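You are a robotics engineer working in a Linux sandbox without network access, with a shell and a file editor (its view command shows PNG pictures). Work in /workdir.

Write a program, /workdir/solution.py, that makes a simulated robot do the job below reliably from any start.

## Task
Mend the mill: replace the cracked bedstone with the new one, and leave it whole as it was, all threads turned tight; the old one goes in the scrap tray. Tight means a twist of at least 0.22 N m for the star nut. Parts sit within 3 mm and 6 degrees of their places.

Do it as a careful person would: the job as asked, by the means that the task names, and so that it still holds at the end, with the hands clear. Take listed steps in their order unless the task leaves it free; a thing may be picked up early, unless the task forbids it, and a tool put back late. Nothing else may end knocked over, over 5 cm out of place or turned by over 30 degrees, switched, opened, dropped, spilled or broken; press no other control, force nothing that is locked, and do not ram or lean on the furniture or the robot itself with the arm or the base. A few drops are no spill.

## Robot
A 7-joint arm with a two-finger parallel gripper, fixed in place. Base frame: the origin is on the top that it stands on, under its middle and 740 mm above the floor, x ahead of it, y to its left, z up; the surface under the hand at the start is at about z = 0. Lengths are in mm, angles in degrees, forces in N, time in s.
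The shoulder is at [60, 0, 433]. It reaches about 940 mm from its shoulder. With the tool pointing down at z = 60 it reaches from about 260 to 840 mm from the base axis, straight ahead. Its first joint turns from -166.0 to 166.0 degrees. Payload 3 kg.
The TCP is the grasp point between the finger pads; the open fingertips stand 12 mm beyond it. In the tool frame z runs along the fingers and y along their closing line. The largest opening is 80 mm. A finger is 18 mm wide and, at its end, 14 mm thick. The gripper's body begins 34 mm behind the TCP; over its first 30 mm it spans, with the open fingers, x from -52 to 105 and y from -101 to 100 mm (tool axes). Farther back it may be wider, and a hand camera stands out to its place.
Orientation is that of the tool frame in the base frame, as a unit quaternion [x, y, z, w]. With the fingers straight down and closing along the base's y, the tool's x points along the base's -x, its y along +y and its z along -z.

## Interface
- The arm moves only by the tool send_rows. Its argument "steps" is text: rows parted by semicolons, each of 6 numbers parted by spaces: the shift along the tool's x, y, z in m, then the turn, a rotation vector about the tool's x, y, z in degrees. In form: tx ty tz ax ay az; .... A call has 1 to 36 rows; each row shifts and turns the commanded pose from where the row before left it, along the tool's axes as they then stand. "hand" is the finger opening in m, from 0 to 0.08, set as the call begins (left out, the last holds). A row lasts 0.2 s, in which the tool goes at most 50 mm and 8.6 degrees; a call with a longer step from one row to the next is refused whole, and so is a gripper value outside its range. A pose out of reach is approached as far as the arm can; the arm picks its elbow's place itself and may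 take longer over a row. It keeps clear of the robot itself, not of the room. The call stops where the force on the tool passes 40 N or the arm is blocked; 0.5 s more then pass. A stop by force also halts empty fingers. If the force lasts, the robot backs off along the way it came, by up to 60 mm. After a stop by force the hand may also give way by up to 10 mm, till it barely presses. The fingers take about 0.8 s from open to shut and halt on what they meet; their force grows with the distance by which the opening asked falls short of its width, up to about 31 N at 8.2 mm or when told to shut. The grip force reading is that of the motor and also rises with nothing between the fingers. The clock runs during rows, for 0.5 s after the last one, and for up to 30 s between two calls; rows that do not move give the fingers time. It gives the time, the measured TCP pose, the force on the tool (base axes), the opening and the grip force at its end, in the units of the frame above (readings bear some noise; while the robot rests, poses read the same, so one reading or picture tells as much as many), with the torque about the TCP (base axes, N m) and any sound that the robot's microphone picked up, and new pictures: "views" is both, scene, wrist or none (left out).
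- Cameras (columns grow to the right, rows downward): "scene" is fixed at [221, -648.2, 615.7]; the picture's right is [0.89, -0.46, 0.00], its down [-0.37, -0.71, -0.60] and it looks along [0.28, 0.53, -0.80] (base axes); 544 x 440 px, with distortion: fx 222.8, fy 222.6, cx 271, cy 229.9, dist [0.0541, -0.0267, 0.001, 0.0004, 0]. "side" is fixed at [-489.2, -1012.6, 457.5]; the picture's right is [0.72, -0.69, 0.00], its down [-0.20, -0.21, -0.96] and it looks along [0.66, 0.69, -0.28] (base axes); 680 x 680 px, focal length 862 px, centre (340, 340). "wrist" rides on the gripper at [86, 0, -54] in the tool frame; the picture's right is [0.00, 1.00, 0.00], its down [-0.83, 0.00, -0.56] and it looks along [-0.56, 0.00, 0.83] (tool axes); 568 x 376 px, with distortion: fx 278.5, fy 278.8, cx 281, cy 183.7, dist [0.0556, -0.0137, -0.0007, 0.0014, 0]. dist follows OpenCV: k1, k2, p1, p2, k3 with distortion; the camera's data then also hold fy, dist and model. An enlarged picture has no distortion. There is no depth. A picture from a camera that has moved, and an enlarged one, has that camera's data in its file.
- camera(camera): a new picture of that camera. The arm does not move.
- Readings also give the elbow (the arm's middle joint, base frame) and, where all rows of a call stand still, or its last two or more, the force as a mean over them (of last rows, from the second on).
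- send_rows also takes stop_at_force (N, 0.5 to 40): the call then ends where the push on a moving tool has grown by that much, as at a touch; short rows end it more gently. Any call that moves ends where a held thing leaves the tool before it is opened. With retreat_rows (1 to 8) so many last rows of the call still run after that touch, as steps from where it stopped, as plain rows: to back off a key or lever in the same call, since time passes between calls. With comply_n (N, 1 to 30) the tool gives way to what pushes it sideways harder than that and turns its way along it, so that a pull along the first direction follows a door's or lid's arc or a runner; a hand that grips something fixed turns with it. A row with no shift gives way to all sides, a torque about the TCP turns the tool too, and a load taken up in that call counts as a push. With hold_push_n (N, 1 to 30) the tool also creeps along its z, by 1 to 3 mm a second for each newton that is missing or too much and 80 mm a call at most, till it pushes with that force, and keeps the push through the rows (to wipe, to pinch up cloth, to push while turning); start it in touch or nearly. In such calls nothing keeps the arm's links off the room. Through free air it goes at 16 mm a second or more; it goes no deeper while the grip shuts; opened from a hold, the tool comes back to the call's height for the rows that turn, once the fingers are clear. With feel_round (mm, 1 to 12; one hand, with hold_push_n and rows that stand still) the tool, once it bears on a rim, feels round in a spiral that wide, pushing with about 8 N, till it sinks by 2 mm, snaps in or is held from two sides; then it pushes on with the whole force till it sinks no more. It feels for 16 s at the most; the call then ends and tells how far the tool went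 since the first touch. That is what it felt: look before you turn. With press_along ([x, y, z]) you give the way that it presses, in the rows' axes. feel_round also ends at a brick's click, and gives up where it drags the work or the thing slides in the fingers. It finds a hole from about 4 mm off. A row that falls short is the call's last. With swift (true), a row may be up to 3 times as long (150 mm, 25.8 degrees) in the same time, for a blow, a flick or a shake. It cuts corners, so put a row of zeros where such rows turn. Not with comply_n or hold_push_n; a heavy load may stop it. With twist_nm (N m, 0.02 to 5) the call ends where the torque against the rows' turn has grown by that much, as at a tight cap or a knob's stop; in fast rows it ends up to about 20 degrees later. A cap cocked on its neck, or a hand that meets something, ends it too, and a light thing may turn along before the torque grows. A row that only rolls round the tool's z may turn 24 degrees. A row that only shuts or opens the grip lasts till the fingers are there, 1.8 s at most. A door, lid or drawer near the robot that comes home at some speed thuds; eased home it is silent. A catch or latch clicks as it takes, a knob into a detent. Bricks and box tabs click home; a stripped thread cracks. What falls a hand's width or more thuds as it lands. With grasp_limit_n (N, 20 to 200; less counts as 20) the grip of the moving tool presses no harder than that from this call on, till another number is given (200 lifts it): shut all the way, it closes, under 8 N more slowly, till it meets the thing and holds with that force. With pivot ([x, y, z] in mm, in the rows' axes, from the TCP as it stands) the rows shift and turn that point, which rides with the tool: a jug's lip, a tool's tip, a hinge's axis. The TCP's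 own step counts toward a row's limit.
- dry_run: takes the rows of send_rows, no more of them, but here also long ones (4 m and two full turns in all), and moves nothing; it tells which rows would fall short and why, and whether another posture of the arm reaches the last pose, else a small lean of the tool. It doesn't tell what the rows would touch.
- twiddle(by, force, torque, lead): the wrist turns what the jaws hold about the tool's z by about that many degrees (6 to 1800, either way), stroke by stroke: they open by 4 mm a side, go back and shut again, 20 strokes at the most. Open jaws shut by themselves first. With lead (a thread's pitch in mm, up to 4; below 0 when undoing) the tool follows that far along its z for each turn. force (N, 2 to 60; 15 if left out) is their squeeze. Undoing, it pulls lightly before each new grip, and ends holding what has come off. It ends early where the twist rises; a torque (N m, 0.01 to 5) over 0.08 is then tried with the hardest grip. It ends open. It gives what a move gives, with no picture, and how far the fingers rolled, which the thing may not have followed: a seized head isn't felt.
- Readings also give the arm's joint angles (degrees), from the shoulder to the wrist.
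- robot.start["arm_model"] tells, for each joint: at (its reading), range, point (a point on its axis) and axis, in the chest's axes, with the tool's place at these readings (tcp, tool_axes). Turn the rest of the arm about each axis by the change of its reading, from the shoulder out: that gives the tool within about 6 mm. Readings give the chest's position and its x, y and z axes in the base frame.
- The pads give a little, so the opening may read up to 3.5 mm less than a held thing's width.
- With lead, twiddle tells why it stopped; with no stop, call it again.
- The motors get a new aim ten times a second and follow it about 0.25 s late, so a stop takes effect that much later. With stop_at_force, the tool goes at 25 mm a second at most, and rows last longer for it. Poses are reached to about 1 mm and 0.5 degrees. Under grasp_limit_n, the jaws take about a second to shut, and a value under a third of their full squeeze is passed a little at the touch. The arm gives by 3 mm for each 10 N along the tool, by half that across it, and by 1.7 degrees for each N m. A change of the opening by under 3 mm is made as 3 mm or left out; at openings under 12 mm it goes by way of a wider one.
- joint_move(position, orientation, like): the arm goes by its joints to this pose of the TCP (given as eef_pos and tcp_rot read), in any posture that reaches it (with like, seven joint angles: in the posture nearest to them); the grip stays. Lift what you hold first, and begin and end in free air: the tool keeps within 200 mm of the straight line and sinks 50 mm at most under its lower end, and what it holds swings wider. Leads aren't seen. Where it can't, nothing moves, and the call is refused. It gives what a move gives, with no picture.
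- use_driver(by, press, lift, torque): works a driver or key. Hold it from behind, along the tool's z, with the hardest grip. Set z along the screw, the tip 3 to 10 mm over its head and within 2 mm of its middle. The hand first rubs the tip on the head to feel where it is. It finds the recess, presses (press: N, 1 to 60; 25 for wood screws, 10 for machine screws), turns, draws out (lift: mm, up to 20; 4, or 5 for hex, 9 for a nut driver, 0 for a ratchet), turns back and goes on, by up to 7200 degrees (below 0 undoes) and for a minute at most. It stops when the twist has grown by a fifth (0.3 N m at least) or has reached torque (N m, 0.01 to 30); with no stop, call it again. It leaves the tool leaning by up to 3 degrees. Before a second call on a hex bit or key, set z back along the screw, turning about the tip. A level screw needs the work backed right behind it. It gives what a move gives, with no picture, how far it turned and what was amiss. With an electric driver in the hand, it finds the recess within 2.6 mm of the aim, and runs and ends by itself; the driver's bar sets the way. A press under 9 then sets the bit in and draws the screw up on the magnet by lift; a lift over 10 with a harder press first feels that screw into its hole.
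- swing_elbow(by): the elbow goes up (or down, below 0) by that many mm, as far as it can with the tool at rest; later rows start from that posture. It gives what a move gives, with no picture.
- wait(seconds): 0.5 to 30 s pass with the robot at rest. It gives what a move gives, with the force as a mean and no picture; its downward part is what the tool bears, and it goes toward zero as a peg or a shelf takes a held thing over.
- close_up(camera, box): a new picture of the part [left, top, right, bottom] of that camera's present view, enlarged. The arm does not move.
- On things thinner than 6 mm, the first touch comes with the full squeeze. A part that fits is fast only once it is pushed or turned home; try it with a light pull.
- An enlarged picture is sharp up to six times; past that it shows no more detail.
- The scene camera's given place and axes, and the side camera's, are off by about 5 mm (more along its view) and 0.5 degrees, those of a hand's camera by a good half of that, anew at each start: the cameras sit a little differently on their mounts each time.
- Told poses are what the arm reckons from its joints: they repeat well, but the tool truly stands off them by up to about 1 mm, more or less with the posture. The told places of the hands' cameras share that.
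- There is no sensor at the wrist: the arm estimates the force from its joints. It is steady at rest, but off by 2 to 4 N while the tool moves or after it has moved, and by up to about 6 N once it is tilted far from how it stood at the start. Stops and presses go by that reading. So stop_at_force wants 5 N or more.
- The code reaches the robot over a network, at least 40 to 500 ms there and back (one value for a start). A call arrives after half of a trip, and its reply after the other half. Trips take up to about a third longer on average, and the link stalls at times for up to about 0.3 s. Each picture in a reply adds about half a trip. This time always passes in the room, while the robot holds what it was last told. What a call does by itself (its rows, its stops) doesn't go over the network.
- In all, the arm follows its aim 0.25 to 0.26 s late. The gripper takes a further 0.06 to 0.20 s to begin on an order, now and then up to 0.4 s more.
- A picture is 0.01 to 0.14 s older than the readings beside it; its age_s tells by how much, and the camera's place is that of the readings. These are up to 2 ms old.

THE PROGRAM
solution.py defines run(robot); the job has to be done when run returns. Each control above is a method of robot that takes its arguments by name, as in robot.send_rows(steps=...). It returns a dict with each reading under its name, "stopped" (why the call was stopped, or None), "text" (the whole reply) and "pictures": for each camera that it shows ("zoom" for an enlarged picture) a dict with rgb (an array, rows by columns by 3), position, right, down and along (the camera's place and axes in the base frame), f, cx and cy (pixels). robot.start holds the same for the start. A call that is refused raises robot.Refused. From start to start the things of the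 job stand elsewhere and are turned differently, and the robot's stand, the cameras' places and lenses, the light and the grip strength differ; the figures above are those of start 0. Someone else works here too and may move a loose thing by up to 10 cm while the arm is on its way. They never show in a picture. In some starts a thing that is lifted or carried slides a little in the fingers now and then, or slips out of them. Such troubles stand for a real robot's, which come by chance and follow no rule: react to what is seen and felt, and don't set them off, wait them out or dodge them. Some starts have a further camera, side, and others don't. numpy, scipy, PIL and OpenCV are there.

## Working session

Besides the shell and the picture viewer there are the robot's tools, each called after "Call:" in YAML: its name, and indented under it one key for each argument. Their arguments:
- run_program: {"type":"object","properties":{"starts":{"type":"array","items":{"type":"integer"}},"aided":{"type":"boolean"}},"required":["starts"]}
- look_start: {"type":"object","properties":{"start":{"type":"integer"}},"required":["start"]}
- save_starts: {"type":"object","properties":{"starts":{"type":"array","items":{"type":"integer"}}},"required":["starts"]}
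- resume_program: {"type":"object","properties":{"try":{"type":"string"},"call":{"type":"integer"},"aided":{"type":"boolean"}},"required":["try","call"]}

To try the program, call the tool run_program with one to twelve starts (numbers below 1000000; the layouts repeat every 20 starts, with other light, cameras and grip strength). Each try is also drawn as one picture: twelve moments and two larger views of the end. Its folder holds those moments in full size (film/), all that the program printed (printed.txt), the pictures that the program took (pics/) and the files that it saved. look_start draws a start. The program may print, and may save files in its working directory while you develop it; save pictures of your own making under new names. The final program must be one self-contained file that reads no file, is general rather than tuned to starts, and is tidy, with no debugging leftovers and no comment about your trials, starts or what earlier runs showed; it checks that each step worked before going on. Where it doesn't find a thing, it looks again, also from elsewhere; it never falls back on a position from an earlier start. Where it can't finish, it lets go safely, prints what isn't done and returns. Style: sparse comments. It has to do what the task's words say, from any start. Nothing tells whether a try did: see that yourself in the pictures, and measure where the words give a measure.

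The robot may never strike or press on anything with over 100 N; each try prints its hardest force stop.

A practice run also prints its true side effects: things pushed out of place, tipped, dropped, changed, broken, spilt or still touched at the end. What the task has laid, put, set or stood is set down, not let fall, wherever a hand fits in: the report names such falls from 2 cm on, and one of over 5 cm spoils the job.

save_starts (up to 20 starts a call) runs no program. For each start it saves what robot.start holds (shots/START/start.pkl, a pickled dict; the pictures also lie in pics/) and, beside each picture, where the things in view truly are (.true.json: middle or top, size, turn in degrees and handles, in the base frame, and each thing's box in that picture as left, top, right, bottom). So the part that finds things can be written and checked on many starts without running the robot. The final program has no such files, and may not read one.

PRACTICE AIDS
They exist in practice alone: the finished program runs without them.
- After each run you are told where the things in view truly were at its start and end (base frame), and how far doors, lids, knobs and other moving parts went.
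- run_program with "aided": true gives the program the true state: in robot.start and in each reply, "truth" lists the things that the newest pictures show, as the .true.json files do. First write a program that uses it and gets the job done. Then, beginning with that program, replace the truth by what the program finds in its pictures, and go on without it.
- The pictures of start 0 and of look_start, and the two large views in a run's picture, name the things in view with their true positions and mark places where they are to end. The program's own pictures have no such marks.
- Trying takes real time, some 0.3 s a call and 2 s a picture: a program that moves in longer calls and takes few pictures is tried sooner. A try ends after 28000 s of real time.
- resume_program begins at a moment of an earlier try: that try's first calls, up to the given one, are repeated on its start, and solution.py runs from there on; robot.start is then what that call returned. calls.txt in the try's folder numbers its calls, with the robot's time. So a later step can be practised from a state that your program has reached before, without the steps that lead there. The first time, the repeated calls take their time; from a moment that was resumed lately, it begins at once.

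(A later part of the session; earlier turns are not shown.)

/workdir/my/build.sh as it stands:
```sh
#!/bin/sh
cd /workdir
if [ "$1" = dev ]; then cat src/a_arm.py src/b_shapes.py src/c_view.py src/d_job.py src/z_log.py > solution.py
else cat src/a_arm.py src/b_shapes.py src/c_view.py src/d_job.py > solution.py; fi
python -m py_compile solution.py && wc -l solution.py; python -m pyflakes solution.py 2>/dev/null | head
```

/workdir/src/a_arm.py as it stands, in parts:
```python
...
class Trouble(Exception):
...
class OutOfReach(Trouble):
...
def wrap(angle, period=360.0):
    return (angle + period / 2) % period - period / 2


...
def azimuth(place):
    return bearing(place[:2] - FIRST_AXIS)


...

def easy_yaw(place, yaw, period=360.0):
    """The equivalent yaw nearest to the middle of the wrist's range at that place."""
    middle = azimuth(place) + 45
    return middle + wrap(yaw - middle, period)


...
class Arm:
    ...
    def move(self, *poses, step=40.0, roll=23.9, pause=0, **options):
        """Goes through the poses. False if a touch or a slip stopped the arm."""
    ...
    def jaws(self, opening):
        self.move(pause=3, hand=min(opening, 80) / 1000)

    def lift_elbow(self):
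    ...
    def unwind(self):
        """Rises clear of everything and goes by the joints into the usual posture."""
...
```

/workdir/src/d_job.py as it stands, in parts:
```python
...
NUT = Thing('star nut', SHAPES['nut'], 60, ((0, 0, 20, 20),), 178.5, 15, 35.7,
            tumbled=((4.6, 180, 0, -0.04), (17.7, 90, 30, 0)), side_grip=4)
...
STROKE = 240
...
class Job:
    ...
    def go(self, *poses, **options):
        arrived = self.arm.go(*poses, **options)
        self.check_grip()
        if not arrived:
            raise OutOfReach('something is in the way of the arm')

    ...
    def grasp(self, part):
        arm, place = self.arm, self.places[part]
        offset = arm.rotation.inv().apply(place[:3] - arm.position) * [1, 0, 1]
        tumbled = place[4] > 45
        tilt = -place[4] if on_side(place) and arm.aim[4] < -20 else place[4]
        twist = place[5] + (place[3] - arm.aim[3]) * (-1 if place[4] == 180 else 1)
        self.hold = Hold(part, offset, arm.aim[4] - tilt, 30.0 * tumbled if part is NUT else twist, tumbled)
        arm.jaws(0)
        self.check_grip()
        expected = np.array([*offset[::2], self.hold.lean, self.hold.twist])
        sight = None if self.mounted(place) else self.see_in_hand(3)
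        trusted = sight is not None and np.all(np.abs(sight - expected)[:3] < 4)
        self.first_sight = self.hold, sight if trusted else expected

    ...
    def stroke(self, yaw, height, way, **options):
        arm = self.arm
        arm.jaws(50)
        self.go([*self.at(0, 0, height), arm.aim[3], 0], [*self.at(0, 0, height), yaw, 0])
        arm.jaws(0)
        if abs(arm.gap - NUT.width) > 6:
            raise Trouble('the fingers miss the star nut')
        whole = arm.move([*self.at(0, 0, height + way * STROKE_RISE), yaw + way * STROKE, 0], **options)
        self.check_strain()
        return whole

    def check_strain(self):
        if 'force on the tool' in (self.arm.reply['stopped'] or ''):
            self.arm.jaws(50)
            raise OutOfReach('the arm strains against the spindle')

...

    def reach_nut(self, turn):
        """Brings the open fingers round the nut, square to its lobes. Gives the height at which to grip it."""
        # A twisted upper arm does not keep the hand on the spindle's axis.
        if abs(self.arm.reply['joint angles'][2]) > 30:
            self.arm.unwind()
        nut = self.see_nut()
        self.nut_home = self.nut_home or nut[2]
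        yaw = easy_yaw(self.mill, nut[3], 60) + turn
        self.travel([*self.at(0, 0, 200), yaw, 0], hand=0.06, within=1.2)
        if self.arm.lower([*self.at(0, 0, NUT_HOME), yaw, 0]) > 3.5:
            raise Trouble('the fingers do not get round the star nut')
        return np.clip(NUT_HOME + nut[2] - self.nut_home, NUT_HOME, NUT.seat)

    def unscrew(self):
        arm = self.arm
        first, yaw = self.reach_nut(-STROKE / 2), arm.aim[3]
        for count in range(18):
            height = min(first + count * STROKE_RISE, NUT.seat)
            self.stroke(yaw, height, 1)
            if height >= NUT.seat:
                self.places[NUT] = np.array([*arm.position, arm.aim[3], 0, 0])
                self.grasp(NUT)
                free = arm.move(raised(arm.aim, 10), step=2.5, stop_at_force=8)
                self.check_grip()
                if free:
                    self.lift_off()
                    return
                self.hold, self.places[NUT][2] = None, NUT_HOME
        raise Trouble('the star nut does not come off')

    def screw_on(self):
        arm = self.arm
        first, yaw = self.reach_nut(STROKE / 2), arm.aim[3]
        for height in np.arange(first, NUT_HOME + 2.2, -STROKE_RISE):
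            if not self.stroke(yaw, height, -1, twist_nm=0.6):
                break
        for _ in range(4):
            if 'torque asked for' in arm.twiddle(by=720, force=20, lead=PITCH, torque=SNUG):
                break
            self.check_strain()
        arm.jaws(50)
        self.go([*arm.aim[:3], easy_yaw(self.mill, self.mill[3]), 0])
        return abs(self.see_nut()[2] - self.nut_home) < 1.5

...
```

```bash
cd /workdir; python3 - <<'EOF'
def edit(p, *pairs):
    s=open(p).read()
    for a,b in pairs:
        assert s.count(a)==1,a
        s=s.replace(a,b)
    open(p,'w').write(s)
edit('src/a_arm.py',
('''def easy_yaw(place, yaw, period=360.0):
    """The equivalent yaw nearest to the middle of the wrist's range at that place."""
    middle = azimuth(place) + 45
    return middle + wrap(yaw - middle, period)
''','''def middle_yaw(place):
    return azimuth(place) + 45


def easy_yaw(place, yaw, period=360.0):
    """The equivalent yaw nearest to the middle of the wrist's range at that place."""
    return middle_yaw(place) + wrap(yaw - middle_yaw(place), period)
'''),
('''        self.move(pause=3, hand=min(opening, 80) / 1000)
''','''        # A stop by force halts the fingers as well.
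        for _ in range(3 if opening else 1):
            if self.move(pause=3, hand=min(opening, 80) / 1000):
                break
'''))
edit('src/d_job.py',
('''        arm.jaws(0)
        if abs(arm.gap - NUT.width) > 6:
''','''        arm.jaws(0)
        self.check_strain()
        if abs(arm.gap - NUT.width) > 6:
'''),
('''    def check_strain(self):
        if 'force on the tool' in (self.arm.reply['stopped'] or ''):
            self.arm.jaws(50)
''','''    def leave_nut(self):
        """Opens the fingers and rolls back, since the arm may not be able to rise with the wrist at its end."""
        self.arm.jaws(50)
        self.go([*self.arm.aim[:3], middle_yaw(self.mill), 0])

    def check_strain(self):
        if 'force on the tool' in (self.arm.reply['stopped'] or ''):
            self.leave_nut()
'''),
('def reach_nut(self, turn):','def reach_nut(self, turn=0.0):'),
('''        # A twisted upper arm does not keep the hand on the spindle's axis.
        if abs(self.arm.reply['joint angles'][2]) > 30:
            self.arm.unwind()
''',''),
("raise Trouble('the fingers do not get round the star nut')","raise OutOfReach('the fingers do not get round the star nut')"),
("self.reach_nut(-STROKE / 2), arm.aim[3]","self.reach_nut(), arm.aim[3] - STROKE / 2"),
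("self.reach_nut(STROKE / 2), arm.aim[3]","self.reach_nut(), arm.aim[3] + STROKE / 2"),
('''        arm.jaws(50)
        self.go([*arm.aim[:3], easy_yaw(self.mill, self.mill[3]), 0])
        return abs''','''        self.leave_nut()
        return abs'''))
EOF
sed -n '/# The nut is turned/,/# The steps of the job/p' src/d_job.py; my/build.sh dev
cat > my/ev2.sh <<'EOF'
#!/bin/sh
for r in "$@"; do echo "== $r j3 min/max at mill strokes: $(sed -n '/> unscrew/,/< unscrew/p;/> screw_on/,$p' $r/trace.txt | grep -o 'j3 [-0-9.]*' | cut -c4- | sort -n | sed -n '1p;$p' | tr '\n' ' ')"; grep -E "passe[d]? |tool pa|^<!|< (screw_on|tighten) False" $r/trace.txt | sed -E 's/^ *//; s/ e \[[^]]*\]//' | cut -c1-120; done
EOF
chmod +x my/ev2.sh
```

```text
    # The nut is turned in strokes: open, roll back, shut, roll.
    def stroke(self, yaw, height, way, **options):
        arm = self.arm
        arm.jaws(50)
        self.go([*self.at(0, 0, height), arm.aim[3], 0], [*self.at(0, 0, height), yaw, 0])
        arm.jaws(0)
        self.check_strain()
        if abs(arm.gap - NUT.width) > 6:
            raise Trouble('the fingers miss the star nut')
        whole = arm.move([*self.at(0, 0, height + way * STROKE_RISE), yaw + way * STROKE, 0], **options)
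        self.check_strain()
        return whole

    def leave_nut(self):
        """Opens the fingers and rolls back, since the arm may not be able to rise with the wrist at its end."""
        self.arm.jaws(50)
        self.go([*self.arm.aim[:3], middle_yaw(self.mill), 0])

    def check_strain(self):
        if 'force on the tool' in (self.arm.reply['stopped'] or ''):
            self.leave_nut()
            raise OutOfReach('the arm strains against the spindle')

    def see_nut(self):
        nut = self.see_on_spindle(NUT)
        if nut is None:
            raise Trouble('the star nut is not on the spindle')
        return nut

    def reach_nut(self, turn=0.0):
        """Brings the open fingers round the nut, square to its lobes. Gives the height at which to grip it."""
        nut = self.see_nut()
        self.nut_home = self.nut_home or nut[2]
        yaw = easy_yaw(self.mill, nut[3], 60) + turn
        self.travel([*self.at(0, 0, 200), yaw, 0], hand=0.06, within=1.2)
        if self.arm.lower([*self.at(0, 0, NUT_HOME), yaw, 0]) > 3.5:
            raise OutOfReach('the fingers do not get round the star nut')
        return np.clip(NUT_HOME + nut[2] - self.nut_home, NUT_HOME, NUT.seat)

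    def unscrew(self):
        arm = self.arm
        first, yaw = self.reach_nut(), arm.aim[3] - STROKE / 2
        for count in range(18):
            height = min(first + count * STROKE_RISE, NUT.seat)
            self.stroke(yaw, height, 1)
            if height >= NUT.seat:
                self.places[NUT] = np.array([*arm.position, arm.aim[3], 0, 0])
                self.grasp(NUT)
                free = arm.move(raised(arm.aim, 10), step=2.5, stop_at_force=8)
                self.check_grip()
                if free:
                    self.lift_off()
                    return
                self.hold, self.places[NUT][2] = None, NUT_HOME
        raise Trouble('the star nut does not come off')

    def screw_on(self):
        arm = self.arm
        first, yaw = self.reach_nut(), arm.aim[3] + STROKE / 2
        for height in np.arange(first, NUT_HOME + 2.2, -STROKE_RISE):
            if not self.stroke(yaw, height, -1, twist_nm=0.6):
                break
        for _ in range(4):
            if 'torque asked for' in arm.twiddle(by=720, force=20, lead=PITCH, torque=SNUG):
                break
            self.check_strain()
        self.leave_nut()
        return abs(self.see_nut()[2] - self.nut_home) < 1.5

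    def twist_at(self, yaw):
        self.arm.move([*self.arm.aim[:3], yaw, 0], pause=2)
        return self.arm.reply['wrist_torque'][2]

    def tighten(self):
        """Turns the nut by single degrees until the mean twist is well over that of the free wrist."""
        arm = self.arm
        self.reach_nut(8)
        yaw = arm.aim[3] - 8
        twists = [np.mean([self.twist_at(yaw + turn) for turn in (4, 2, 1, 0)])] * 6
        arm.jaws(0)
        while np.mean(twists[-6:]) - twists[0] < TIGHT and len(twists) < 50:
            twists.append(self.twist_at(arm.aim[3] - 1))
        arm.jaws(50)
        self.go(at_height(arm.aim, HOVER))
        return np.mean(twists[-6:]) - twists[0] >= TIGHT

    # The steps of the job; each tells whether it has worked.
1492 solution.py
```

Call:
run_program:
  starts: [413,453,493,513,533,420,440,474]

```text
start 413: the program ran to its end; ended at 729 s after 455 calls; force stops 0; side effects: none; picture: runs/057_start413/film.png
truly, at the start (base frame, mm): new bedstone middle [401.0, 296.0, 9.0], turned -160.0 degrees; mill hopper middle [171.0, 324.0, 92.0], turned 45.0 degrees; mill crank middle [197.0, 350.0, 132.0], turned 45.0 degrees; brass collar middle [171.0, 324.0, 150.0], turned 45.0 degrees; star nut middle [171.0, 324.0, 164.0], turned 45.0 degrees; scrap tray top [313.0, 467.0, 4.0], turned -108.0 degrees
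truly, at the end (base frame, mm): new bedstone middle [172.0, 324.0, 64.0], turned -135.0 degrees; mill hopper middle [171.0, 324.0, 92.0], turned 42.0 degrees; mill crank middle [197.0, 350.0, 131.0], turned 45.0 degrees; brass collar middle [197.0, 353.0, 149.0], turned 90.0 degrees; star nut middle [385.0, 142.0, 10.0], turned 60.0 degrees; cracked bedstone middle [318.0, 466.0, 13.0], turned 102.0 degrees; scrap tray top [313.0, 467.0, 4.0], turned -108.0 degrees
Stopped: the collar is nowhere to be seen. Not done: fitting the collar, fitting the star nut, screwing the star nut down, tightening the star nut.

start 453: the program ran to its end; ended at 706 s after 416 calls; force stops 0; side effects: none; picture: runs/057_start453/film.png
truly, at the start (base frame, mm): new bedstone middle [401.0, 296.0, 9.0], turned -160.0 degrees; mill hopper middle [171.0, 324.0, 92.0], turned 45.0 degrees; mill crank middle [197.0, 350.0, 132.0], turned 45.0 degrees; brass collar middle [171.0, 324.0, 150.0], turned 45.0 degrees; star nut middle [171.0, 324.0, 164.0], turned 45.0 degrees; scrap tray top [313.0, 467.0, 4.0], turned -108.0 degrees
truly, at the end (base frame, mm): new bedstone middle [171.0, 323.0, 64.0], turned -135.0 degrees; runner stone middle [171.0, 324.0, 82.0], turned 44.0 degrees; mill hopper middle [171.0, 324.0, 92.0], turned 45.0 degrees; mill crank middle [197.0, 349.0, 132.0], turned 44.0 degrees; brass collar middle [171.0, 323.0, 150.0], turned 44.0 degrees; star nut middle [171.0, 324.0, 164.0], turned 28.0 degrees; cracked bedstone middle [314.0, 466.0, 13.0], turned 101.0 degrees; scrap tray top [313.0, 467.0, 4.0], turned -108.0 degrees; scrap tray middle [313.0, 467.0, 13.0], turned -108.0 degrees; leaflet middle [50.0, 610.0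, 133.0], turned 37.0 degrees; peg board middle [-83.0, 169.0, 27.0], turned 45.0 degrees
The mill is mended.

start 493: the program ran to its end; ended at 734 s after 425 calls; force stops 0; side effects: none; picture: runs/057_start493/film.png
truly, at the start (base frame, mm): new bedstone middle [401.0, 296.0, 9.0], turned -160.0 degrees; runner stone middle [171.0, 324.0, 81.0], turned 45.0 degrees; mill hopper middle [171.0, 324.0, 92.0], turned 45.0 degrees; mill crank middle [197.0, 350.0, 132.0], turned 45.0 degrees; brass collar middle [171.0, 324.0, 150.0], turned 45.0 degrees; star nut middle [171.0, 324.0, 164.0], turned 45.0 degrees; scrap tray top [313.0, 467.0, 4.0], turned -108.0 degrees; leaflet middle [50.0, 610.0, 133.0], turned 37.0 degrees
truly, at the end (base frame, mm): new bedstone middle [171.0, 324.0, 64.0], turned -134.0 degrees; runner stone middle [171.0, 324.0, 82.0], turned 45.0 degrees; mill hopper middle [171.0, 324.0, 92.0], turned 45.0 degrees; mill crank middle [196.0, 350.0, 132.0], turned 45.0 degrees; brass collar middle [171.0, 323.0, 150.0], turned 45.0 degrees; star nut middle [171.0, 324.0, 164.0], turned 29.0 degrees; cracked bedstone middle [318.0, 465.0, 13.0], turned 100.0 degrees; scrap tray top [313.0, 467.0, 4.0], turned -108.0 degrees; scrap tray middle [313.0, 467.0, 13.0], turned -108.0 degrees; leaflet middle [50.0, 610.0, 133.0], turned 37.0 degrees; peg board middle [-83.0, 169.0, 27.0], turned 45.0 degrees
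The mill is mended.

start 513: the program ran to its end; ended at 797 s after 431 calls; force stops 0; side effects: none; picture: runs/057_start513/film.png
truly, at the start (base frame, mm): new bedstone middle [401.0, 296.0, 9.0], turned -160.0 degrees; mill hopper middle [171.0, 324.0, 92.0], turned 45.0 degrees; mill crank middle [197.0, 350.0, 132.0], turned 45.0 degrees; brass collar middle [171.0, 324.0, 150.0], turned 45.0 degrees; star nut middle [171.0, 324.0, 164.0], turned 45.0 degrees; scrap tray top [313.0, 467.0, 4.0], turned -108.0 degrees; scrap tray middle [313.0, 467.0, 13.0], turned -108.0 degrees
truly, at the end (base frame, mm): new bedstone middle [172.0, 324.0, 64.0], turned -135.0 degrees; runner stone middle [171.0, 324.0, 82.0], turned 45.0 degrees; mill hopper middle [172.0, 324.0, 92.0], turned 46.0 degrees; mill crank middle [197.0, 349.0, 132.0], turned 45.0 degrees; brass collar middle [171.0, 324.0, 150.0], turned 45.0 degrees; star nut middle [171.0, 324.0, 164.0], turned 25.0 degrees; cracked bedstone middle [316.0, 470.0, 13.0], turned 102.0 degrees; scrap tray top [313.0, 468.0, 4.0], turned -108.0 degrees; scrap tray middle [313.0, 468.0, 13.0], turned -108.0 degrees; leaflet middle [50.0, 610.0, 133.0], turned 37.0 degrees; peg board middle [-83.0, 169.0, 27.0], turned 45.0 degrees
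The mill is mended.

start 533: the program ran to its end; ended at 856 s after 442 calls; force stops 0; side effects: none; picture: runs/057_start533/film.png
truly, at the start (base frame, mm): new bedstone middle [401.0, 296.0, 9.0], turned -160.0 degrees; runner stone middle [171.0, 324.0, 81.0], turned 45.0 degrees; mill hopper middle [171.0, 324.0, 92.0], turned 45.0 degrees; mill crank middle [197.0, 350.0, 132.0], turned 45.0 degrees; brass collar middle [171.0, 324.0, 150.0], turned 45.0 degrees; star nut middle [171.0, 324.0, 164.0], turned 45.0 degrees; scrap tray top [313.0, 467.0, 4.0], turned -108.0 degrees; scrap tray middle [313.0, 467.0, 13.0], turned -108.0 degrees; leaflet middle [50.0, 610.0, 133.0], turned 37.0 degrees
truly, at the end (base frame, mm): new bedstone middle [172.0, 324.0, 64.0], turned -135.0 degrees; runner stone middle [172.0, 323.0, 82.0], turned 45.0 degrees; mill hopper middle [170.0, 324.0, 92.0], turned 47.0 degrees; mill crank middle [197.0, 349.0, 132.0], turned 45.0 degrees; brass collar middle [170.0, 324.0, 150.0], turned 22.0 degrees; star nut middle [171.0, 324.0, 164.0], turned 28.0 degrees; cracked bedstone middle [315.0, 469.0, 13.0], turned 102.0 degrees; scrap tray top [312.0, 467.0, 4.0], turned -108.0 degrees; scrap tray middle [312.0, 467.0, 13.0], turned -108.0 degrees; leaflet middle [50.0, 610.0, 133.0], turned 37.0 degrees; peg board middle [-83.0, 169.0, 27.0], turned 45.0 degrees
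The mill is mended.

start 420: the program ran to its end; ended at 754 s after 445 calls; force stops 0; side effects: none; picture: runs/057_start420/film.png
truly, at the start (base frame, mm): new bedstone middle [43.0, -472.0, 9.0], turned 65.0 degrees; runner stone middle [158.0, -350.0, 81.0], turned -90.0 degrees; mill hopper middle [158.0, -350.0, 92.0], turned -90.0 degrees; mill crank middle [158.0, -387.0, 132.0], turned -90.0 degrees; brass collar middle [158.0, -350.0, 150.0], turned -90.0 degrees; star nut middle [158.0, -350.0, 164.0], turned -90.0 degrees; scrap tray top [165.0, -588.0, 4.0], turned 97.0 degrees; leaflet middle [385.0, -441.0, 133.0], turned -95.0 degrees
truly, at the end (base frame, mm): new bedstone middle [158.0, -350.0, 64.0], turned 91.0 degrees; runner stone middle [158.0, -350.0, 82.0], turned -89.0 degrees; mill hopper middle [159.0, -350.0, 92.0], turned -86.0 degrees; mill crank middle [161.0, -386.0, 132.0], turned -86.0 degrees; brass collar middle [158.0, -350.0, 150.0], turned -94.0 degrees; star nut middle [158.0, -350.0, 164.0], turned -111.0 degrees; cracked bedstone middle [161.0, -589.0, 13.0], turned -38.0 degrees; scrap tray top [165.0, -588.0, 4.0], turned 97.0 degrees; leaflet middle [385.0, -441.0, 133.0], turned -95.0 degrees; scrap tray middle [165.0, -588.0, 13.0], turned 97.0 degrees; peg board middle [228.0, -60.0, 27.0], turned -90.0 degrees
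The mill is mended.

start 440: the program ran to its end; ended at 782 s after 420 calls; force stops 0; side effects: none; picture: runs/057_start440/film.png
truly, at the start (base frame, mm): new bedstone middle [43.0, -472.0, 9.0], turned 65.0 degrees; runner stone middle [158.0, -350.0, 81.0], turned -90.0 degrees; mill hopper middle [158.0, -350.0, 92.0], turned -90.0 degrees; mill crank middle [158.0, -387.0, 132.0], turned -90.0 degrees; brass collar middle [158.0, -350.0, 150.0], turned -90.0 degrees; star nut middle [158.0, -350.0, 164.0], turned -90.0 degrees; scrap tray top [165.0, -588.0, 4.0], turned 97.0 degrees; leaflet middle [385.0, -441.0, 133.0], turned -95.0 degrees; scrap tray middle [165.0, -588.0, 13.0], turned 97.0 degrees
truly, at the end (base frame, mm): new bedstone middle [158.0, -350.0, 64.0], turned 90.0 degrees; runner stone middle [158.0, -350.0, 82.0], turned -91.0 degrees; mill hopper middle [158.0, -350.0, 92.0], turned -90.0 degrees; mill crank middle [159.0, -386.0, 132.0], turned -89.0 degrees; brass collar middle [158.0, -349.0, 150.0], turned -108.0 degrees; star nut middle [158.0, -350.0, 164.0], turned -107.0 degrees; cracked bedstone middle [164.0, -585.0, 13.0], turned -38.0 degrees; scrap tray top [165.0, -588.0, 4.0], turned 97.0 degrees; leaflet middle [385.0, -441.0, 133.0], turned -95.0 degrees; scrap tray middle [165.0, -588.0, 13.0], turned 97.0 degrees; peg board middle [228.0, -60.0, 27.0], turned -90.0 degrees
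The mill is mended.

start 474: the program ran to its end; ended at 948 s after 445 calls; force stops 0; side effects: none; picture: runs/057_start474/film.png
truly, at the start (base frame, mm): new bedstone middle [591.0, 137.0, 9.0], turned 67.0 degrees; runner stone middle [350.0, 108.0, 81.0], turned 0.0 degrees; mill hopper middle [350.0, 108.0, 92.0], turned 0.0 degrees; mill crank middle [387.0, 108.0, 132.0], turned 0.0 degrees; brass collar middle [350.0, 108.0, 150.0], turned 0.0 degrees; star nut middle [350.0, 108.0, 164.0], turned 0.0 degrees; scrap tray top [585.0, -18.0, 4.0], turned -80.0 degrees; leaflet middle [297.0, 401.0, 133.0], turned -13.0 degrees
truly, at the end (base frame, mm): new bedstone middle [350.0, 108.0, 64.0], turned 90.0 degrees; runner stone middle [350.0, 108.0, 82.0], turned 0.0 degrees; mill hopper middle [350.0, 109.0, 92.0], turned -3.0 degrees; mill crank middle [386.0, 107.0, 132.0], turned -1.0 degrees; brass collar middle [349.0, 108.0, 150.0], turned 0.0 degrees; star nut middle [350.0, 108.0, 164.0], turned -17.0 degrees; cracked bedstone middle [583.0, -16.0, 13.0], turned 145.0 degrees; scrap tray top [585.0, -18.0, 4.0], turned -80.0 degrees; leaflet middle [297.0, 401.0, 133.0], turned -13.0 degrees; scrap tray middle [585.0, -18.0, 13.0], turned -80.0 degrees; peg board middle [60.0, 178.0, 27.0], turned 0.0 degrees
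The mill is mended.
```

```bash
cd /workdir; my/build.sh >/dev/null; my/ev2.sh runs/057_*; sed -n '/> refit collar/,$p' runs/057_start413/trace.txt | grep -v PIC | cut -c1-150 | sed -n '38,75p'
```

```text
== runs/057_start413 j3 min/max at mill strokes: 4.4 41.4 
<! take_off Slipped('the collar slips out of the fingers')
<! take_off Slipped('the crank slips out of the fingers')
<! refit Trouble('the collar is nowhere to be seen')
== runs/057_start420 j3 min/max at mill strokes: -47.9 -6.1 
<! refit Slipped('the star nut slips out of the fingers')
== runs/057_start440 j3 min/max at mill strokes: -32.1 23.6 
== runs/057_start453 j3 min/max at mill strokes: 3.6 64.9 
== runs/057_start474 j3 min/max at mill strokes: -7.1 29.2 
<! refit Slipped('the new bedstone slips out of the fingers')
== runs/057_start493 j3 min/max at mill strokes: -28.5 70.1 
== runs/057_start513 j3 min/max at mill strokes: -24.6 59.7 
== runs/057_start533 j3 min/max at mill strokes: -20.0 54.6 
<! refit Slipped('the collar slips out of the fingers')
        SEARCH collar [755.2,711.8,14.5,62.0,0.0,0.0] support 0.24 
        598s step [405.3,91.0,340.0,59.8,20.0] e [-0.4,0.7,2.1] F [-0.1,-1.4,0.3] Tz 0.05 gap 53.5 sw 2 j3 5.7 
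        599s views [405.3,91.0,340.0,59.8,20.0] e [-0.1,0.9,2.1] F [0.3,-1.8,0.3] Tz 0.04 gap 53.5 sw 2 j3 5.7 
        SEARCH collar [230.0,211.0,14.5,62.0,0.0,0.0] support 0.73 
      < find None [230.0,211.0,14.5,62.0,0.0,0.0]
    < locate None [230.0,211.0,14.5,62.0,0.0,0.0]
    > approach collar
      > reachable ([230.0,211.0,14.5,-14.9,22.0],[230.0,211.0,14.5,90.1,12.0],[230.0,211.0,14.5,165.1,-20.0],[230.0,211.0,14.5,0.1,12.0],[230.0,211.0,
      < reachable [230.0,211.0,14.5,-14.9,22.0] 
      603s step,hand [248.2,233.6,225.0,-14.9,22.0] e [-0.3,0.2,0.9] F [0.5,-1.0,1.1] Tz -0.1 gap 53.5 sw 4 j3 19.8 
      604s step,hand [230.0,211.0,225.0,-14.9,22.0] e [0.1,-0.0,0.9] F [-0.3,-0.7,0.5] Tz 0.0 gap 53.5 sw 5 j3 19.2 
      611s stop_at_force [230.0,211.0,55.5,-14.9,22.0] e [0.8,-0.3,1.4] F [-0.3,0.1,0.7] Tz -0.03 gap 53.5 sw 4 j3 23.1 
      613s step,stop_at_force [230.0,211.0,49.5,-14.9,22.0] e [1.1,-1.0,1.6] F [-0.9,-0.1,1.3] Tz 0.04 gap 53.5 sw 4 j3 23.4 
      614s views [230.0,211.0,49.5,-14.9,22.0] e [1.0,-1.0,1.7] F [-1.0,-0.1,1.4] Tz 0.05 gap 53.5 sw 4 j3 23.4 
      > confirm collar .
        FIT collar [238.1,203.3,14.5,62.0,0.0,0.0] support 0.47 
      < confirm False [230.0,211.0,14.5,62.0,0.0,0.0]
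    < approach False 
    615s move [230.0,211.0,109.5,-14.9,22.0] e [0.6,-1.0,0.5] F [0.2,-1.1,0.0] Tz -0.02 gap 53.5 sw 1 j3 19.5 
    > locate collar
      > find collar
        618s step [248.2,233.6,260.0,51.1,20.0] e [0.6,-0.3,1.5] F [1.2,-1.7,0.8] Tz 0.02 gap 53.5 sw 5 j3 18.9 
        619s views [248.2,233.6,260.0,51.1,20.0] e [0.6,-0.2,1.4] F [1.1,-1.7,0.7] Tz 0.02 gap 53.5 sw 5 j3 18.9 
        SEARCH collar [234.4,207.0,14.5,62.0,0.0,0.0] support 0.50 
        623s step [248.2,233.6,260.0,141.1,20.0] e [0.1,-0.2,0.8] F [0.9,-0.1,2.8] Tz 0.02 gap 53.5 sw 8 j3 17.9 
        624s views [248.2,233.6,260.0,141.1,20.0] e [0.3,0.2,0.9] F [1.3,-0.1,2.7] Tz 0.05 gap 53.5 sw 8 j3 17.9 
        SEARCH collar [231.5,207.3,14.5,62.0,0.0,0.0] support 0.60 
        626s step [383.5,324.3,340.0,90.1,20.0] e [-0.6,0.9,1.4] F [1.1,-1.0,2.0] Tz -0.01 gap 53.5 sw 0 j3 17.3 
        627s views [383.5,324.3,340.0,90.1,20.0] e [-0.4,0.8,1.6] F [1.1,-1.0,2.0] Tz -0.01 gap 53.5 sw 0 j3 17.3 
        SEARCH collar [227.5,209.9,14.5,62.0,0.0,0.0] support 0.59 
        629s step [272.2,212.1,340.0,90.0,20.0] e [-0.2,0.3,0.8] F [1.5,-1.0,1.9] Tz 0.09 gap 53.5 sw 7 j3 14.7 
        630s views [272.2,212.1,340.0,90.0,20.0] e [0.3,0.3,0.8] F [1.4,-1.3,1.4] Tz 0.14 gap 53.5 sw 7 j3 14.7 
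        SEARCH collar [228.3,208.9,14.5,62.0,0.0,0.0] support 0.58 
        633s step [81.4,299.2,340.0,130.9,20.0] e [-1.2,-0.6,-0.3] F [1.6,-1.4,1.5] Tz 0.07 gap 53.5 sw 16 j3 30.6 
        634s views [81.4,299.2,340.0,130.9,20.0] e [-0.7,-0.1,-0.4] F [1.0,-1.2,1.3] Tz 0.05 gap 53.5 sw 16 j3 30.5 
        SEARCH collar [-57.6,424.7,14.5,62.0,0.0,0.0] support 0.35 
        638s step [326.5,522.1,340.0,108.0,20.0] e [-2.2,0.7,0.8] F [1.1,-1.9,1.6] Tz 0.04 gap 53.5 sw 9 j3 24.2 
        639s views [326.5,522.1,340.0,108.0,20.0] e [-0.7,0.8,-0.1] F [1.6,-1.0,2.1] Tz 0.09 gap 53.5 sw 10 j3 24.2 
```

```bash
cd /workdir; grep -n "FIT crank\|< locate" runs/057_start420/trace.txt | tail -9 | cut -c1-130; sed -n '/> screw_on/,$p' runs/057_start420/trace.txt | grep -E "twist_nm|twiddle|FIT" | cut -c1-130; sed -n '/> tighten/,$p' runs/057_start420/trace.txt | grep "< twist_at" | awk '{printf "%s ", $3}'
```

```text
608:  < locate None [158.0,-350.7,136.0,-89.8,0.0,0.0]
622:        FIT crank [-90.2,-641.9,54.3,-135.3,35.0,0.0] support 0.78 
633:        FIT crank [-90.6,-641.7,54.5,-135.3,34.8,-0.2] support 0.75 
650:        FIT crank [157.8,-350.8,256.3,-89.8,-0.8,1.1] support 0.76 
670:      FIT crank [157.3,-349.6,150.0,-88.9,0.0,0.0] support 0.60 
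672:  < locate None [158.0,-350.7,148.0,-88.9,0.0,0.0]
736:  < locate None [158.0,-350.7,161.5,-89.8,0.0,0.0]
792:  < locate None [-4.0,-616.2,15.0,-72.4,0.0,0.0]
855:  < locate None [158.0,-350.7,178.5,-90.3,0.0,0.0]
      FIT nut [157.1,-349.8,178.5,-90.3,0.0,0.0] support 0.67 
  616s twist_nm [158.0,-350.7,177.5,-150.3,0.0] e [0.4,0.2,0.7] F [0.2,2.8,4.4] Tz -0.07 gap 35.5 sw 8 j3 -47.9 
  624s twist_nm [158.0,-350.7,176.5,-150.3,0.0] e [0.2,0.1,0.1] F [2.4,0.7,-0.6] Tz -0.05 gap 35.5 sw 8 j3 -46.6 
  632s twist_nm [158.0,-350.7,175.5,-150.3,0.0] e [-0.2,0.0,0.1] F [-1.5,-0.1,-0.3] Tz -0.12 gap 35.5 sw 9 j3 -46.4 
  641s twist_nm [158.0,-350.7,174.5,-150.3,0.0] e [0.2,0.0,-0.2] F [2.5,-0.3,0.1] Tz -0.15 gap 35.5 sw 9 j3 -45.1 
  650s twist_nm [158.0,-350.7,173.5,-150.3,0.0] e [0.3,0.4,-0.3] F [1.0,0.9,-1.1] Tz 0.07 gap 35.5 sw 9 j3 -45.3 
  658s twist_nm [158.0,-350.7,172.5,-150.3,0.0] e [0.0,0.2,-0.2] F [1.9,0.6,-1.2] Tz -0.01 gap 35.5 sw 10 j3 -46.5 
  667s twist_nm [158.0,-350.7,171.5,-150.3,0.0] e [0.0,0.1,-0.9] F [2.0,0.7,0.9] Tz 0.02 gap 35.5 sw 11 j3 -46.1 
  714s twiddle 485.0 [158.5,-350.8,168.9,-42.2,0.3] e [0.0,0.0,0.0] F [1.0,-0.7,-2.2] Tz 0.0 gap 54.8 sw 5 j3 -25.1 the twist at t
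    FIT nut [157.6,-350.1,169.3,-102.1,0.0,0.0] support 0.58 
      FIT nut [157.6,-350.1,169.4,-102.0,0.0,0.0] support 0.59 
0.05 -0.01 -0.02 -0.02 -0.02 0.26 0.24 0.25 0.34 0.21 0.29 0.37 0.36 0.48 0.42 0.51 0.51 0.73 
```

```bash
cd /workdir; grep -n "^> \|^<" runs/057_start413/trace.txt | sed -n '1,60p' | cut -c1-70 | tr '\n' ';'; echo; sed -n '/> take_off collar/,/> take_off crank/p' runs/057_start413/trace.txt | grep -vE "PIC|reachable" | cut -c1-135 | sed -n '22,75p'
```

```text
1:> survey;54:< survey True [171.4,323.8,0.0,45.1,0.0,0.0][2.7,0.5,-1.3,0.4,-0.1,;55:> take_off star nut;146:< take_off True ;147:> take_off collar;180:<! take_off Slipped('the collar slips out of the fingers');181:> recover;220:< recover None ;221:> take_off collar;222:< take_off True ;223:> take_off crank;248:<! take_off Slipped('the crank slips out of the fingers');249:> recover;260:< recover None ;261:> take_off crank;313:< take_off True ;314:> take_off hopper;366:< take_off True ;367:> take_off runner stone;419:< take_off True ;420:> scrap;477:< scrap True ;478:> refit new bedstone;543:< refit True ;544:> refit runner stone;607:< refit True ;608:> refit hopper;671:< refit True ;672:> refit crank;736:< refit True ;737:> refit collar;942:<! refit Trouble('the collar is nowhere to be seen');969:<run_path>.Trouble: the collar is nowhere to be seen;970:> let_go;973:< let_go None ;
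    < lift_off None 
  < pick None 
  > park
    > set_down [362.6,204.8,13.5,90.1,0.0]
      198s step [247.5,292.6,224.4,62.0,0.2] e [0.0,0.0,0.0] F [0.2,-0.3,0.3] Tz 0.1 gap 0.0 sw 18 j3 72.2 stopped in row 5: the held t
    <! set_down Slipped('the collar slips out of the fingers')
  <! park Slipped('the collar slips out of the fingers')
<! take_off Slipped('the collar slips out of the fingers')
> recover
  200s pause,hand [247.5,292.6,224.4,62.0,0.2] e [-0.1,0.1,-0.2] F [0.0,0.4,0.7] Tz 0.12 gap 52.8 sw 18 j3 72.6 
  201s step [247.5,292.6,224.4,62.0,0.2] e [-0.1,0.1,-0.2] F [0.0,0.5,0.6] Tz 0.12 gap 52.8 sw 18 j3 72.6 
  > locate collar
    > find collar
      202s step [247.1,291.9,260.0,57.3,20.0] e [-0.0,0.2,0.3] F [0.3,-1.3,0.1] Tz 0.07 gap 52.8 sw 21 j3 76.1 
      203s views [247.1,291.9,260.0,57.3,20.0] e [-0.1,0.2,0.2] F [0.2,-1.4,0.0] Tz 0.07 gap 52.8 sw 21 j3 76.1 
      SEARCH collar [235.7,205.4,14.5,62.0,0.0,0.0] support 0.54 
      207s step [247.1,291.9,260.0,147.3,20.0] e [-0.1,0.6,0.3] F [0.6,-0.5,1.6] Tz 0.13 gap 52.8 sw 22 j3 61.1 
      208s views [247.1,291.9,260.0,147.3,20.0] e [-0.1,0.4,0.2] F [0.6,-0.5,1.6] Tz 0.14 gap 52.8 sw 22 j3 61.1 
      SEARCH collar [225.2,209.9,14.5,62.0,0.0,0.0] support 0.52 
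      211s step [383.5,324.3,340.0,90.1,20.0] e [0.1,0.0,0.1] F [0.8,-1.8,0.4] Tz 0.07 gap 52.8 sw 9 j3 89.3 
      212s views [383.5,324.3,340.0,90.1,20.0] e [0.0,-0.1,-0.1] F [1.0,-1.7,0.9] Tz 0.05 gap 52.8 sw 9 j3 89.1 
      SEARCH collar [228.5,210.7,14.5,62.0,0.0,0.0] support 0.56 
      214s step [272.2,212.1,340.0,90.0,20.0] e [-0.7,-0.4,-0.3] F [2.2,-1.8,1.7] Tz 0.06 gap 52.8 sw 32 j3 50.8 
      216s views [272.2,212.1,340.0,90.0,20.0] e [-0.2,0.4,-0.2] F [2.0,-1.7,1.7] Tz 0.03 gap 52.8 sw 8 j3 15.6 
      SEARCH collar [227.0,208.9,14.5,62.0,0.0,0.0] support 0.56 
      219s step [81.4,299.2,340.0,130.9,20.0] e [-0.7,-0.2,-0.2] F [1.4,-2.0,1.9] Tz 0.16 gap 52.8 sw 17 j3 31.3 
      220s views [81.4,299.2,340.0,130.9,20.0] e [-0.3,-0.3,-0.3] F [1.4,-2.0,1.9] Tz 0.16 gap 52.8 sw 16 j3 31.2 
      SEARCH collar [142.0,195.0,14.5,62.0,0.0,0.0] support 0.34 
      224s step [326.5,522.1,340.0,108.0,20.0] e [0.2,0.1,-0.2] F [1.7,-2.5,0.7] Tz 0.05 gap 52.8 sw 10 j3 25.0 
      224s views [326.5,522.1,340.0,108.0,20.0] e [0.0,-0.1,-0.4] F [1.3,-1.8,1.2] Tz 0.02 gap 52.8 sw 10 j3 25.0 
      SEARCH collar [635.9,828.4,14.5,62.0,0.0,0.0] support 0.27 
      227s step [560.2,360.0,340.0,80.7,20.0] e [-0.4,-1.1,0.2] F [0.7,-1.5,1.4] Tz -0.1 gap 52.8 sw 6 j3 13.1 
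      228s views [560.2,360.0,340.0,80.7,20.0] e [-0.8,-0.6,0.2] F [0.6,-1.7,1.8] Tz -0.13 gap 52.8 sw 6 j3 13.1 
      SEARCH collar [755.8,711.6,14.5,62.0,0.0,0.0] support 0.26 
      231s step [405.3,91.0,340.0,59.8,20.0] e [-1.6,-0.7,0.0] F [1.5,-1.3,0.4] Tz -0.1 gap 52.8 sw 1 j3 4.7 
      232s views [405.3,91.0,340.0,59.8,20.0] e [-0.9,0.1,-0.2] F [1.4,-1.2,-0.2] Tz -0.09 gap 52.8 sw 1 j3 4.8 
      SEARCH collar [230.4,211.1,14.5,62.0,0.0,0.0] support 0.73 
    < find None [230.4,211.1,14.5,62.0,0.0,0.0]
  < locate None [230.4,211.1,14.5,62.0,0.0,0.0]
< recover None 
> take_off collar
< take_off True 
> take_off crank
```

View /workdir/runs/057_start413/film.png

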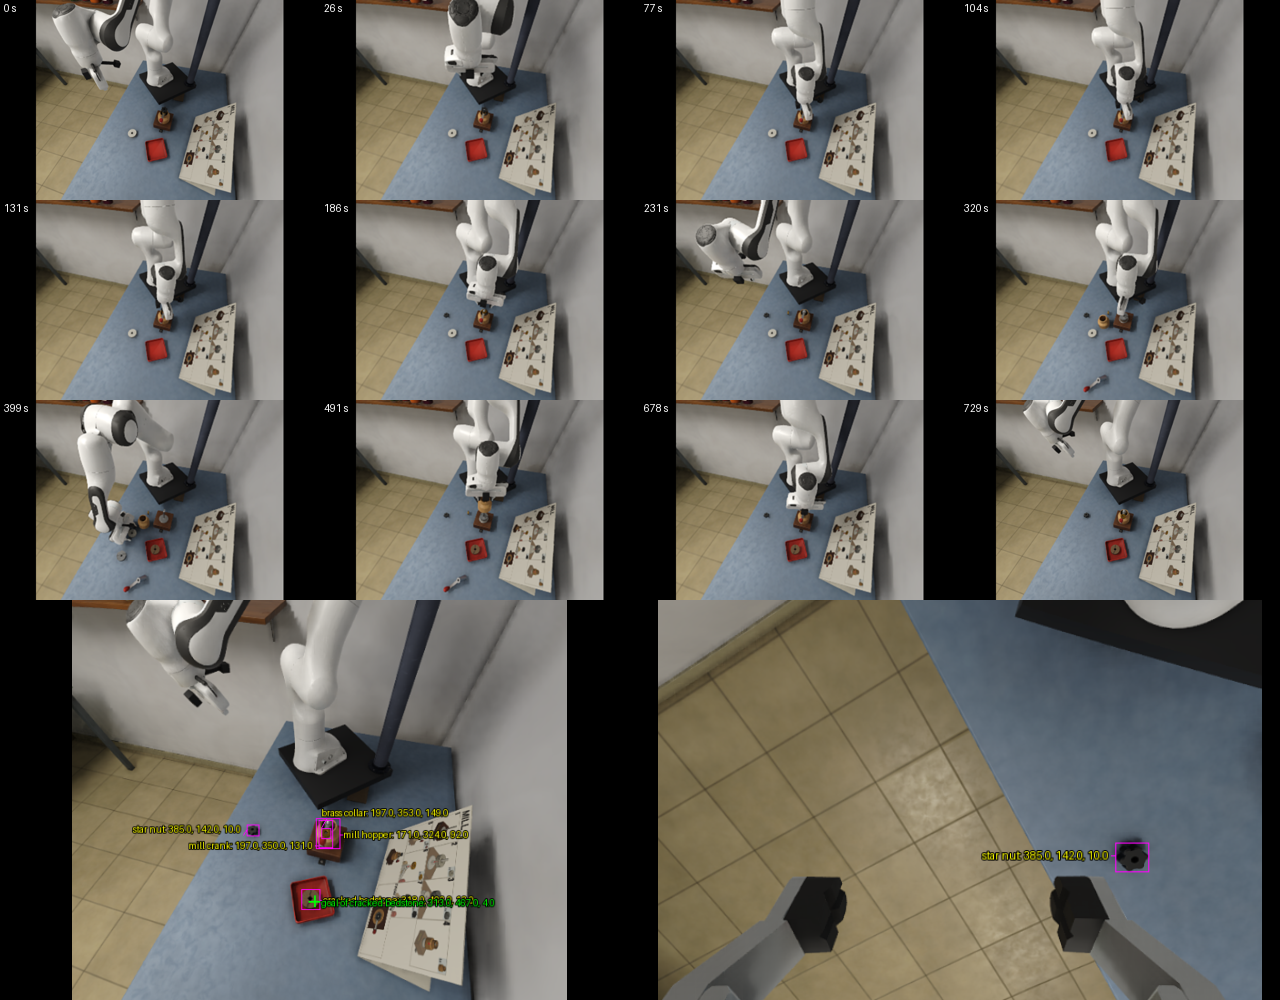

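```bash
cd /workdir; sed -n '805,942p' runs/057_start413/trace.txt | grep -E "PIC|FIT|grasp|hand \[.*gap [0-3]|< (approach|pass_tip|slide_home|put_on|see_in|update)|stopped" | cut -c1-140 | sed -n '1,48p'; sed -n '180,220p' runs/057_start413/trace.txt | grep PIC | tr '\n' ' '; sed -n 1,101p src/b_shapes.py | grep -n -i "collar" 
```

```text
        PIC 63
        PIC 64
        PIC 65
        PIC 66
        PIC 67
        PIC 68
        PIC 69
        PIC 70
      PIC 71
        FIT collar [238.0,203.6,14.5,62.0,0.0,0.0] support 0.50 
    < approach True 
    > grasp collar
      667s pause,hand [238.0,203.6,14.5,-14.9,22.0] e [1.9,-0.4,1.1] F [-0.4,-0.6,0.3] Tz -0.06 gap 29.0 sw 6 j3 23.0 
        PIC 72
        FIT collar [238.5,203.8,13.5,-14.9,-14.2,76.9] support 0.39 
      < see_in_hand None 
    < grasp None Hold([1.4,-0.0,1.7],22.0,76.9)
        PIC 73
        FIT collar [161.9,309.2,202.0,58.3,10.8,76.9] support 0.57 
      < see_in_hand [14.9,13.3,11.2,76.9] 
    < update_hold None Hold([14.9,0.0,13.3],11.2,76.9)
    < pass_tip True 
    < slide_home True 
  < put_on None 
      PIC 74
      FIT collar [171.2,323.9,160.5,135.1,0.0,0.0] support 0.29 
      PIC 75
      FIT collar [171.3,323.5,160.0,135.1,0.0,0.0] support 0.38 
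      PIC 76
      PIC 77
      PIC 78
      PIC 79
      PIC 80
      PIC 81
      PIC 82
      PIC 83
      PIC 84
      PIC 14       PIC 15       PIC 16       PIC 17       PIC 18       PIC 19       PIC 20       PIC 21 90:    collar=Shape([Solid([(15, 0), (15, 7.6)])], [loop(6.2, 7.6)], 14.5, 1.0),
```

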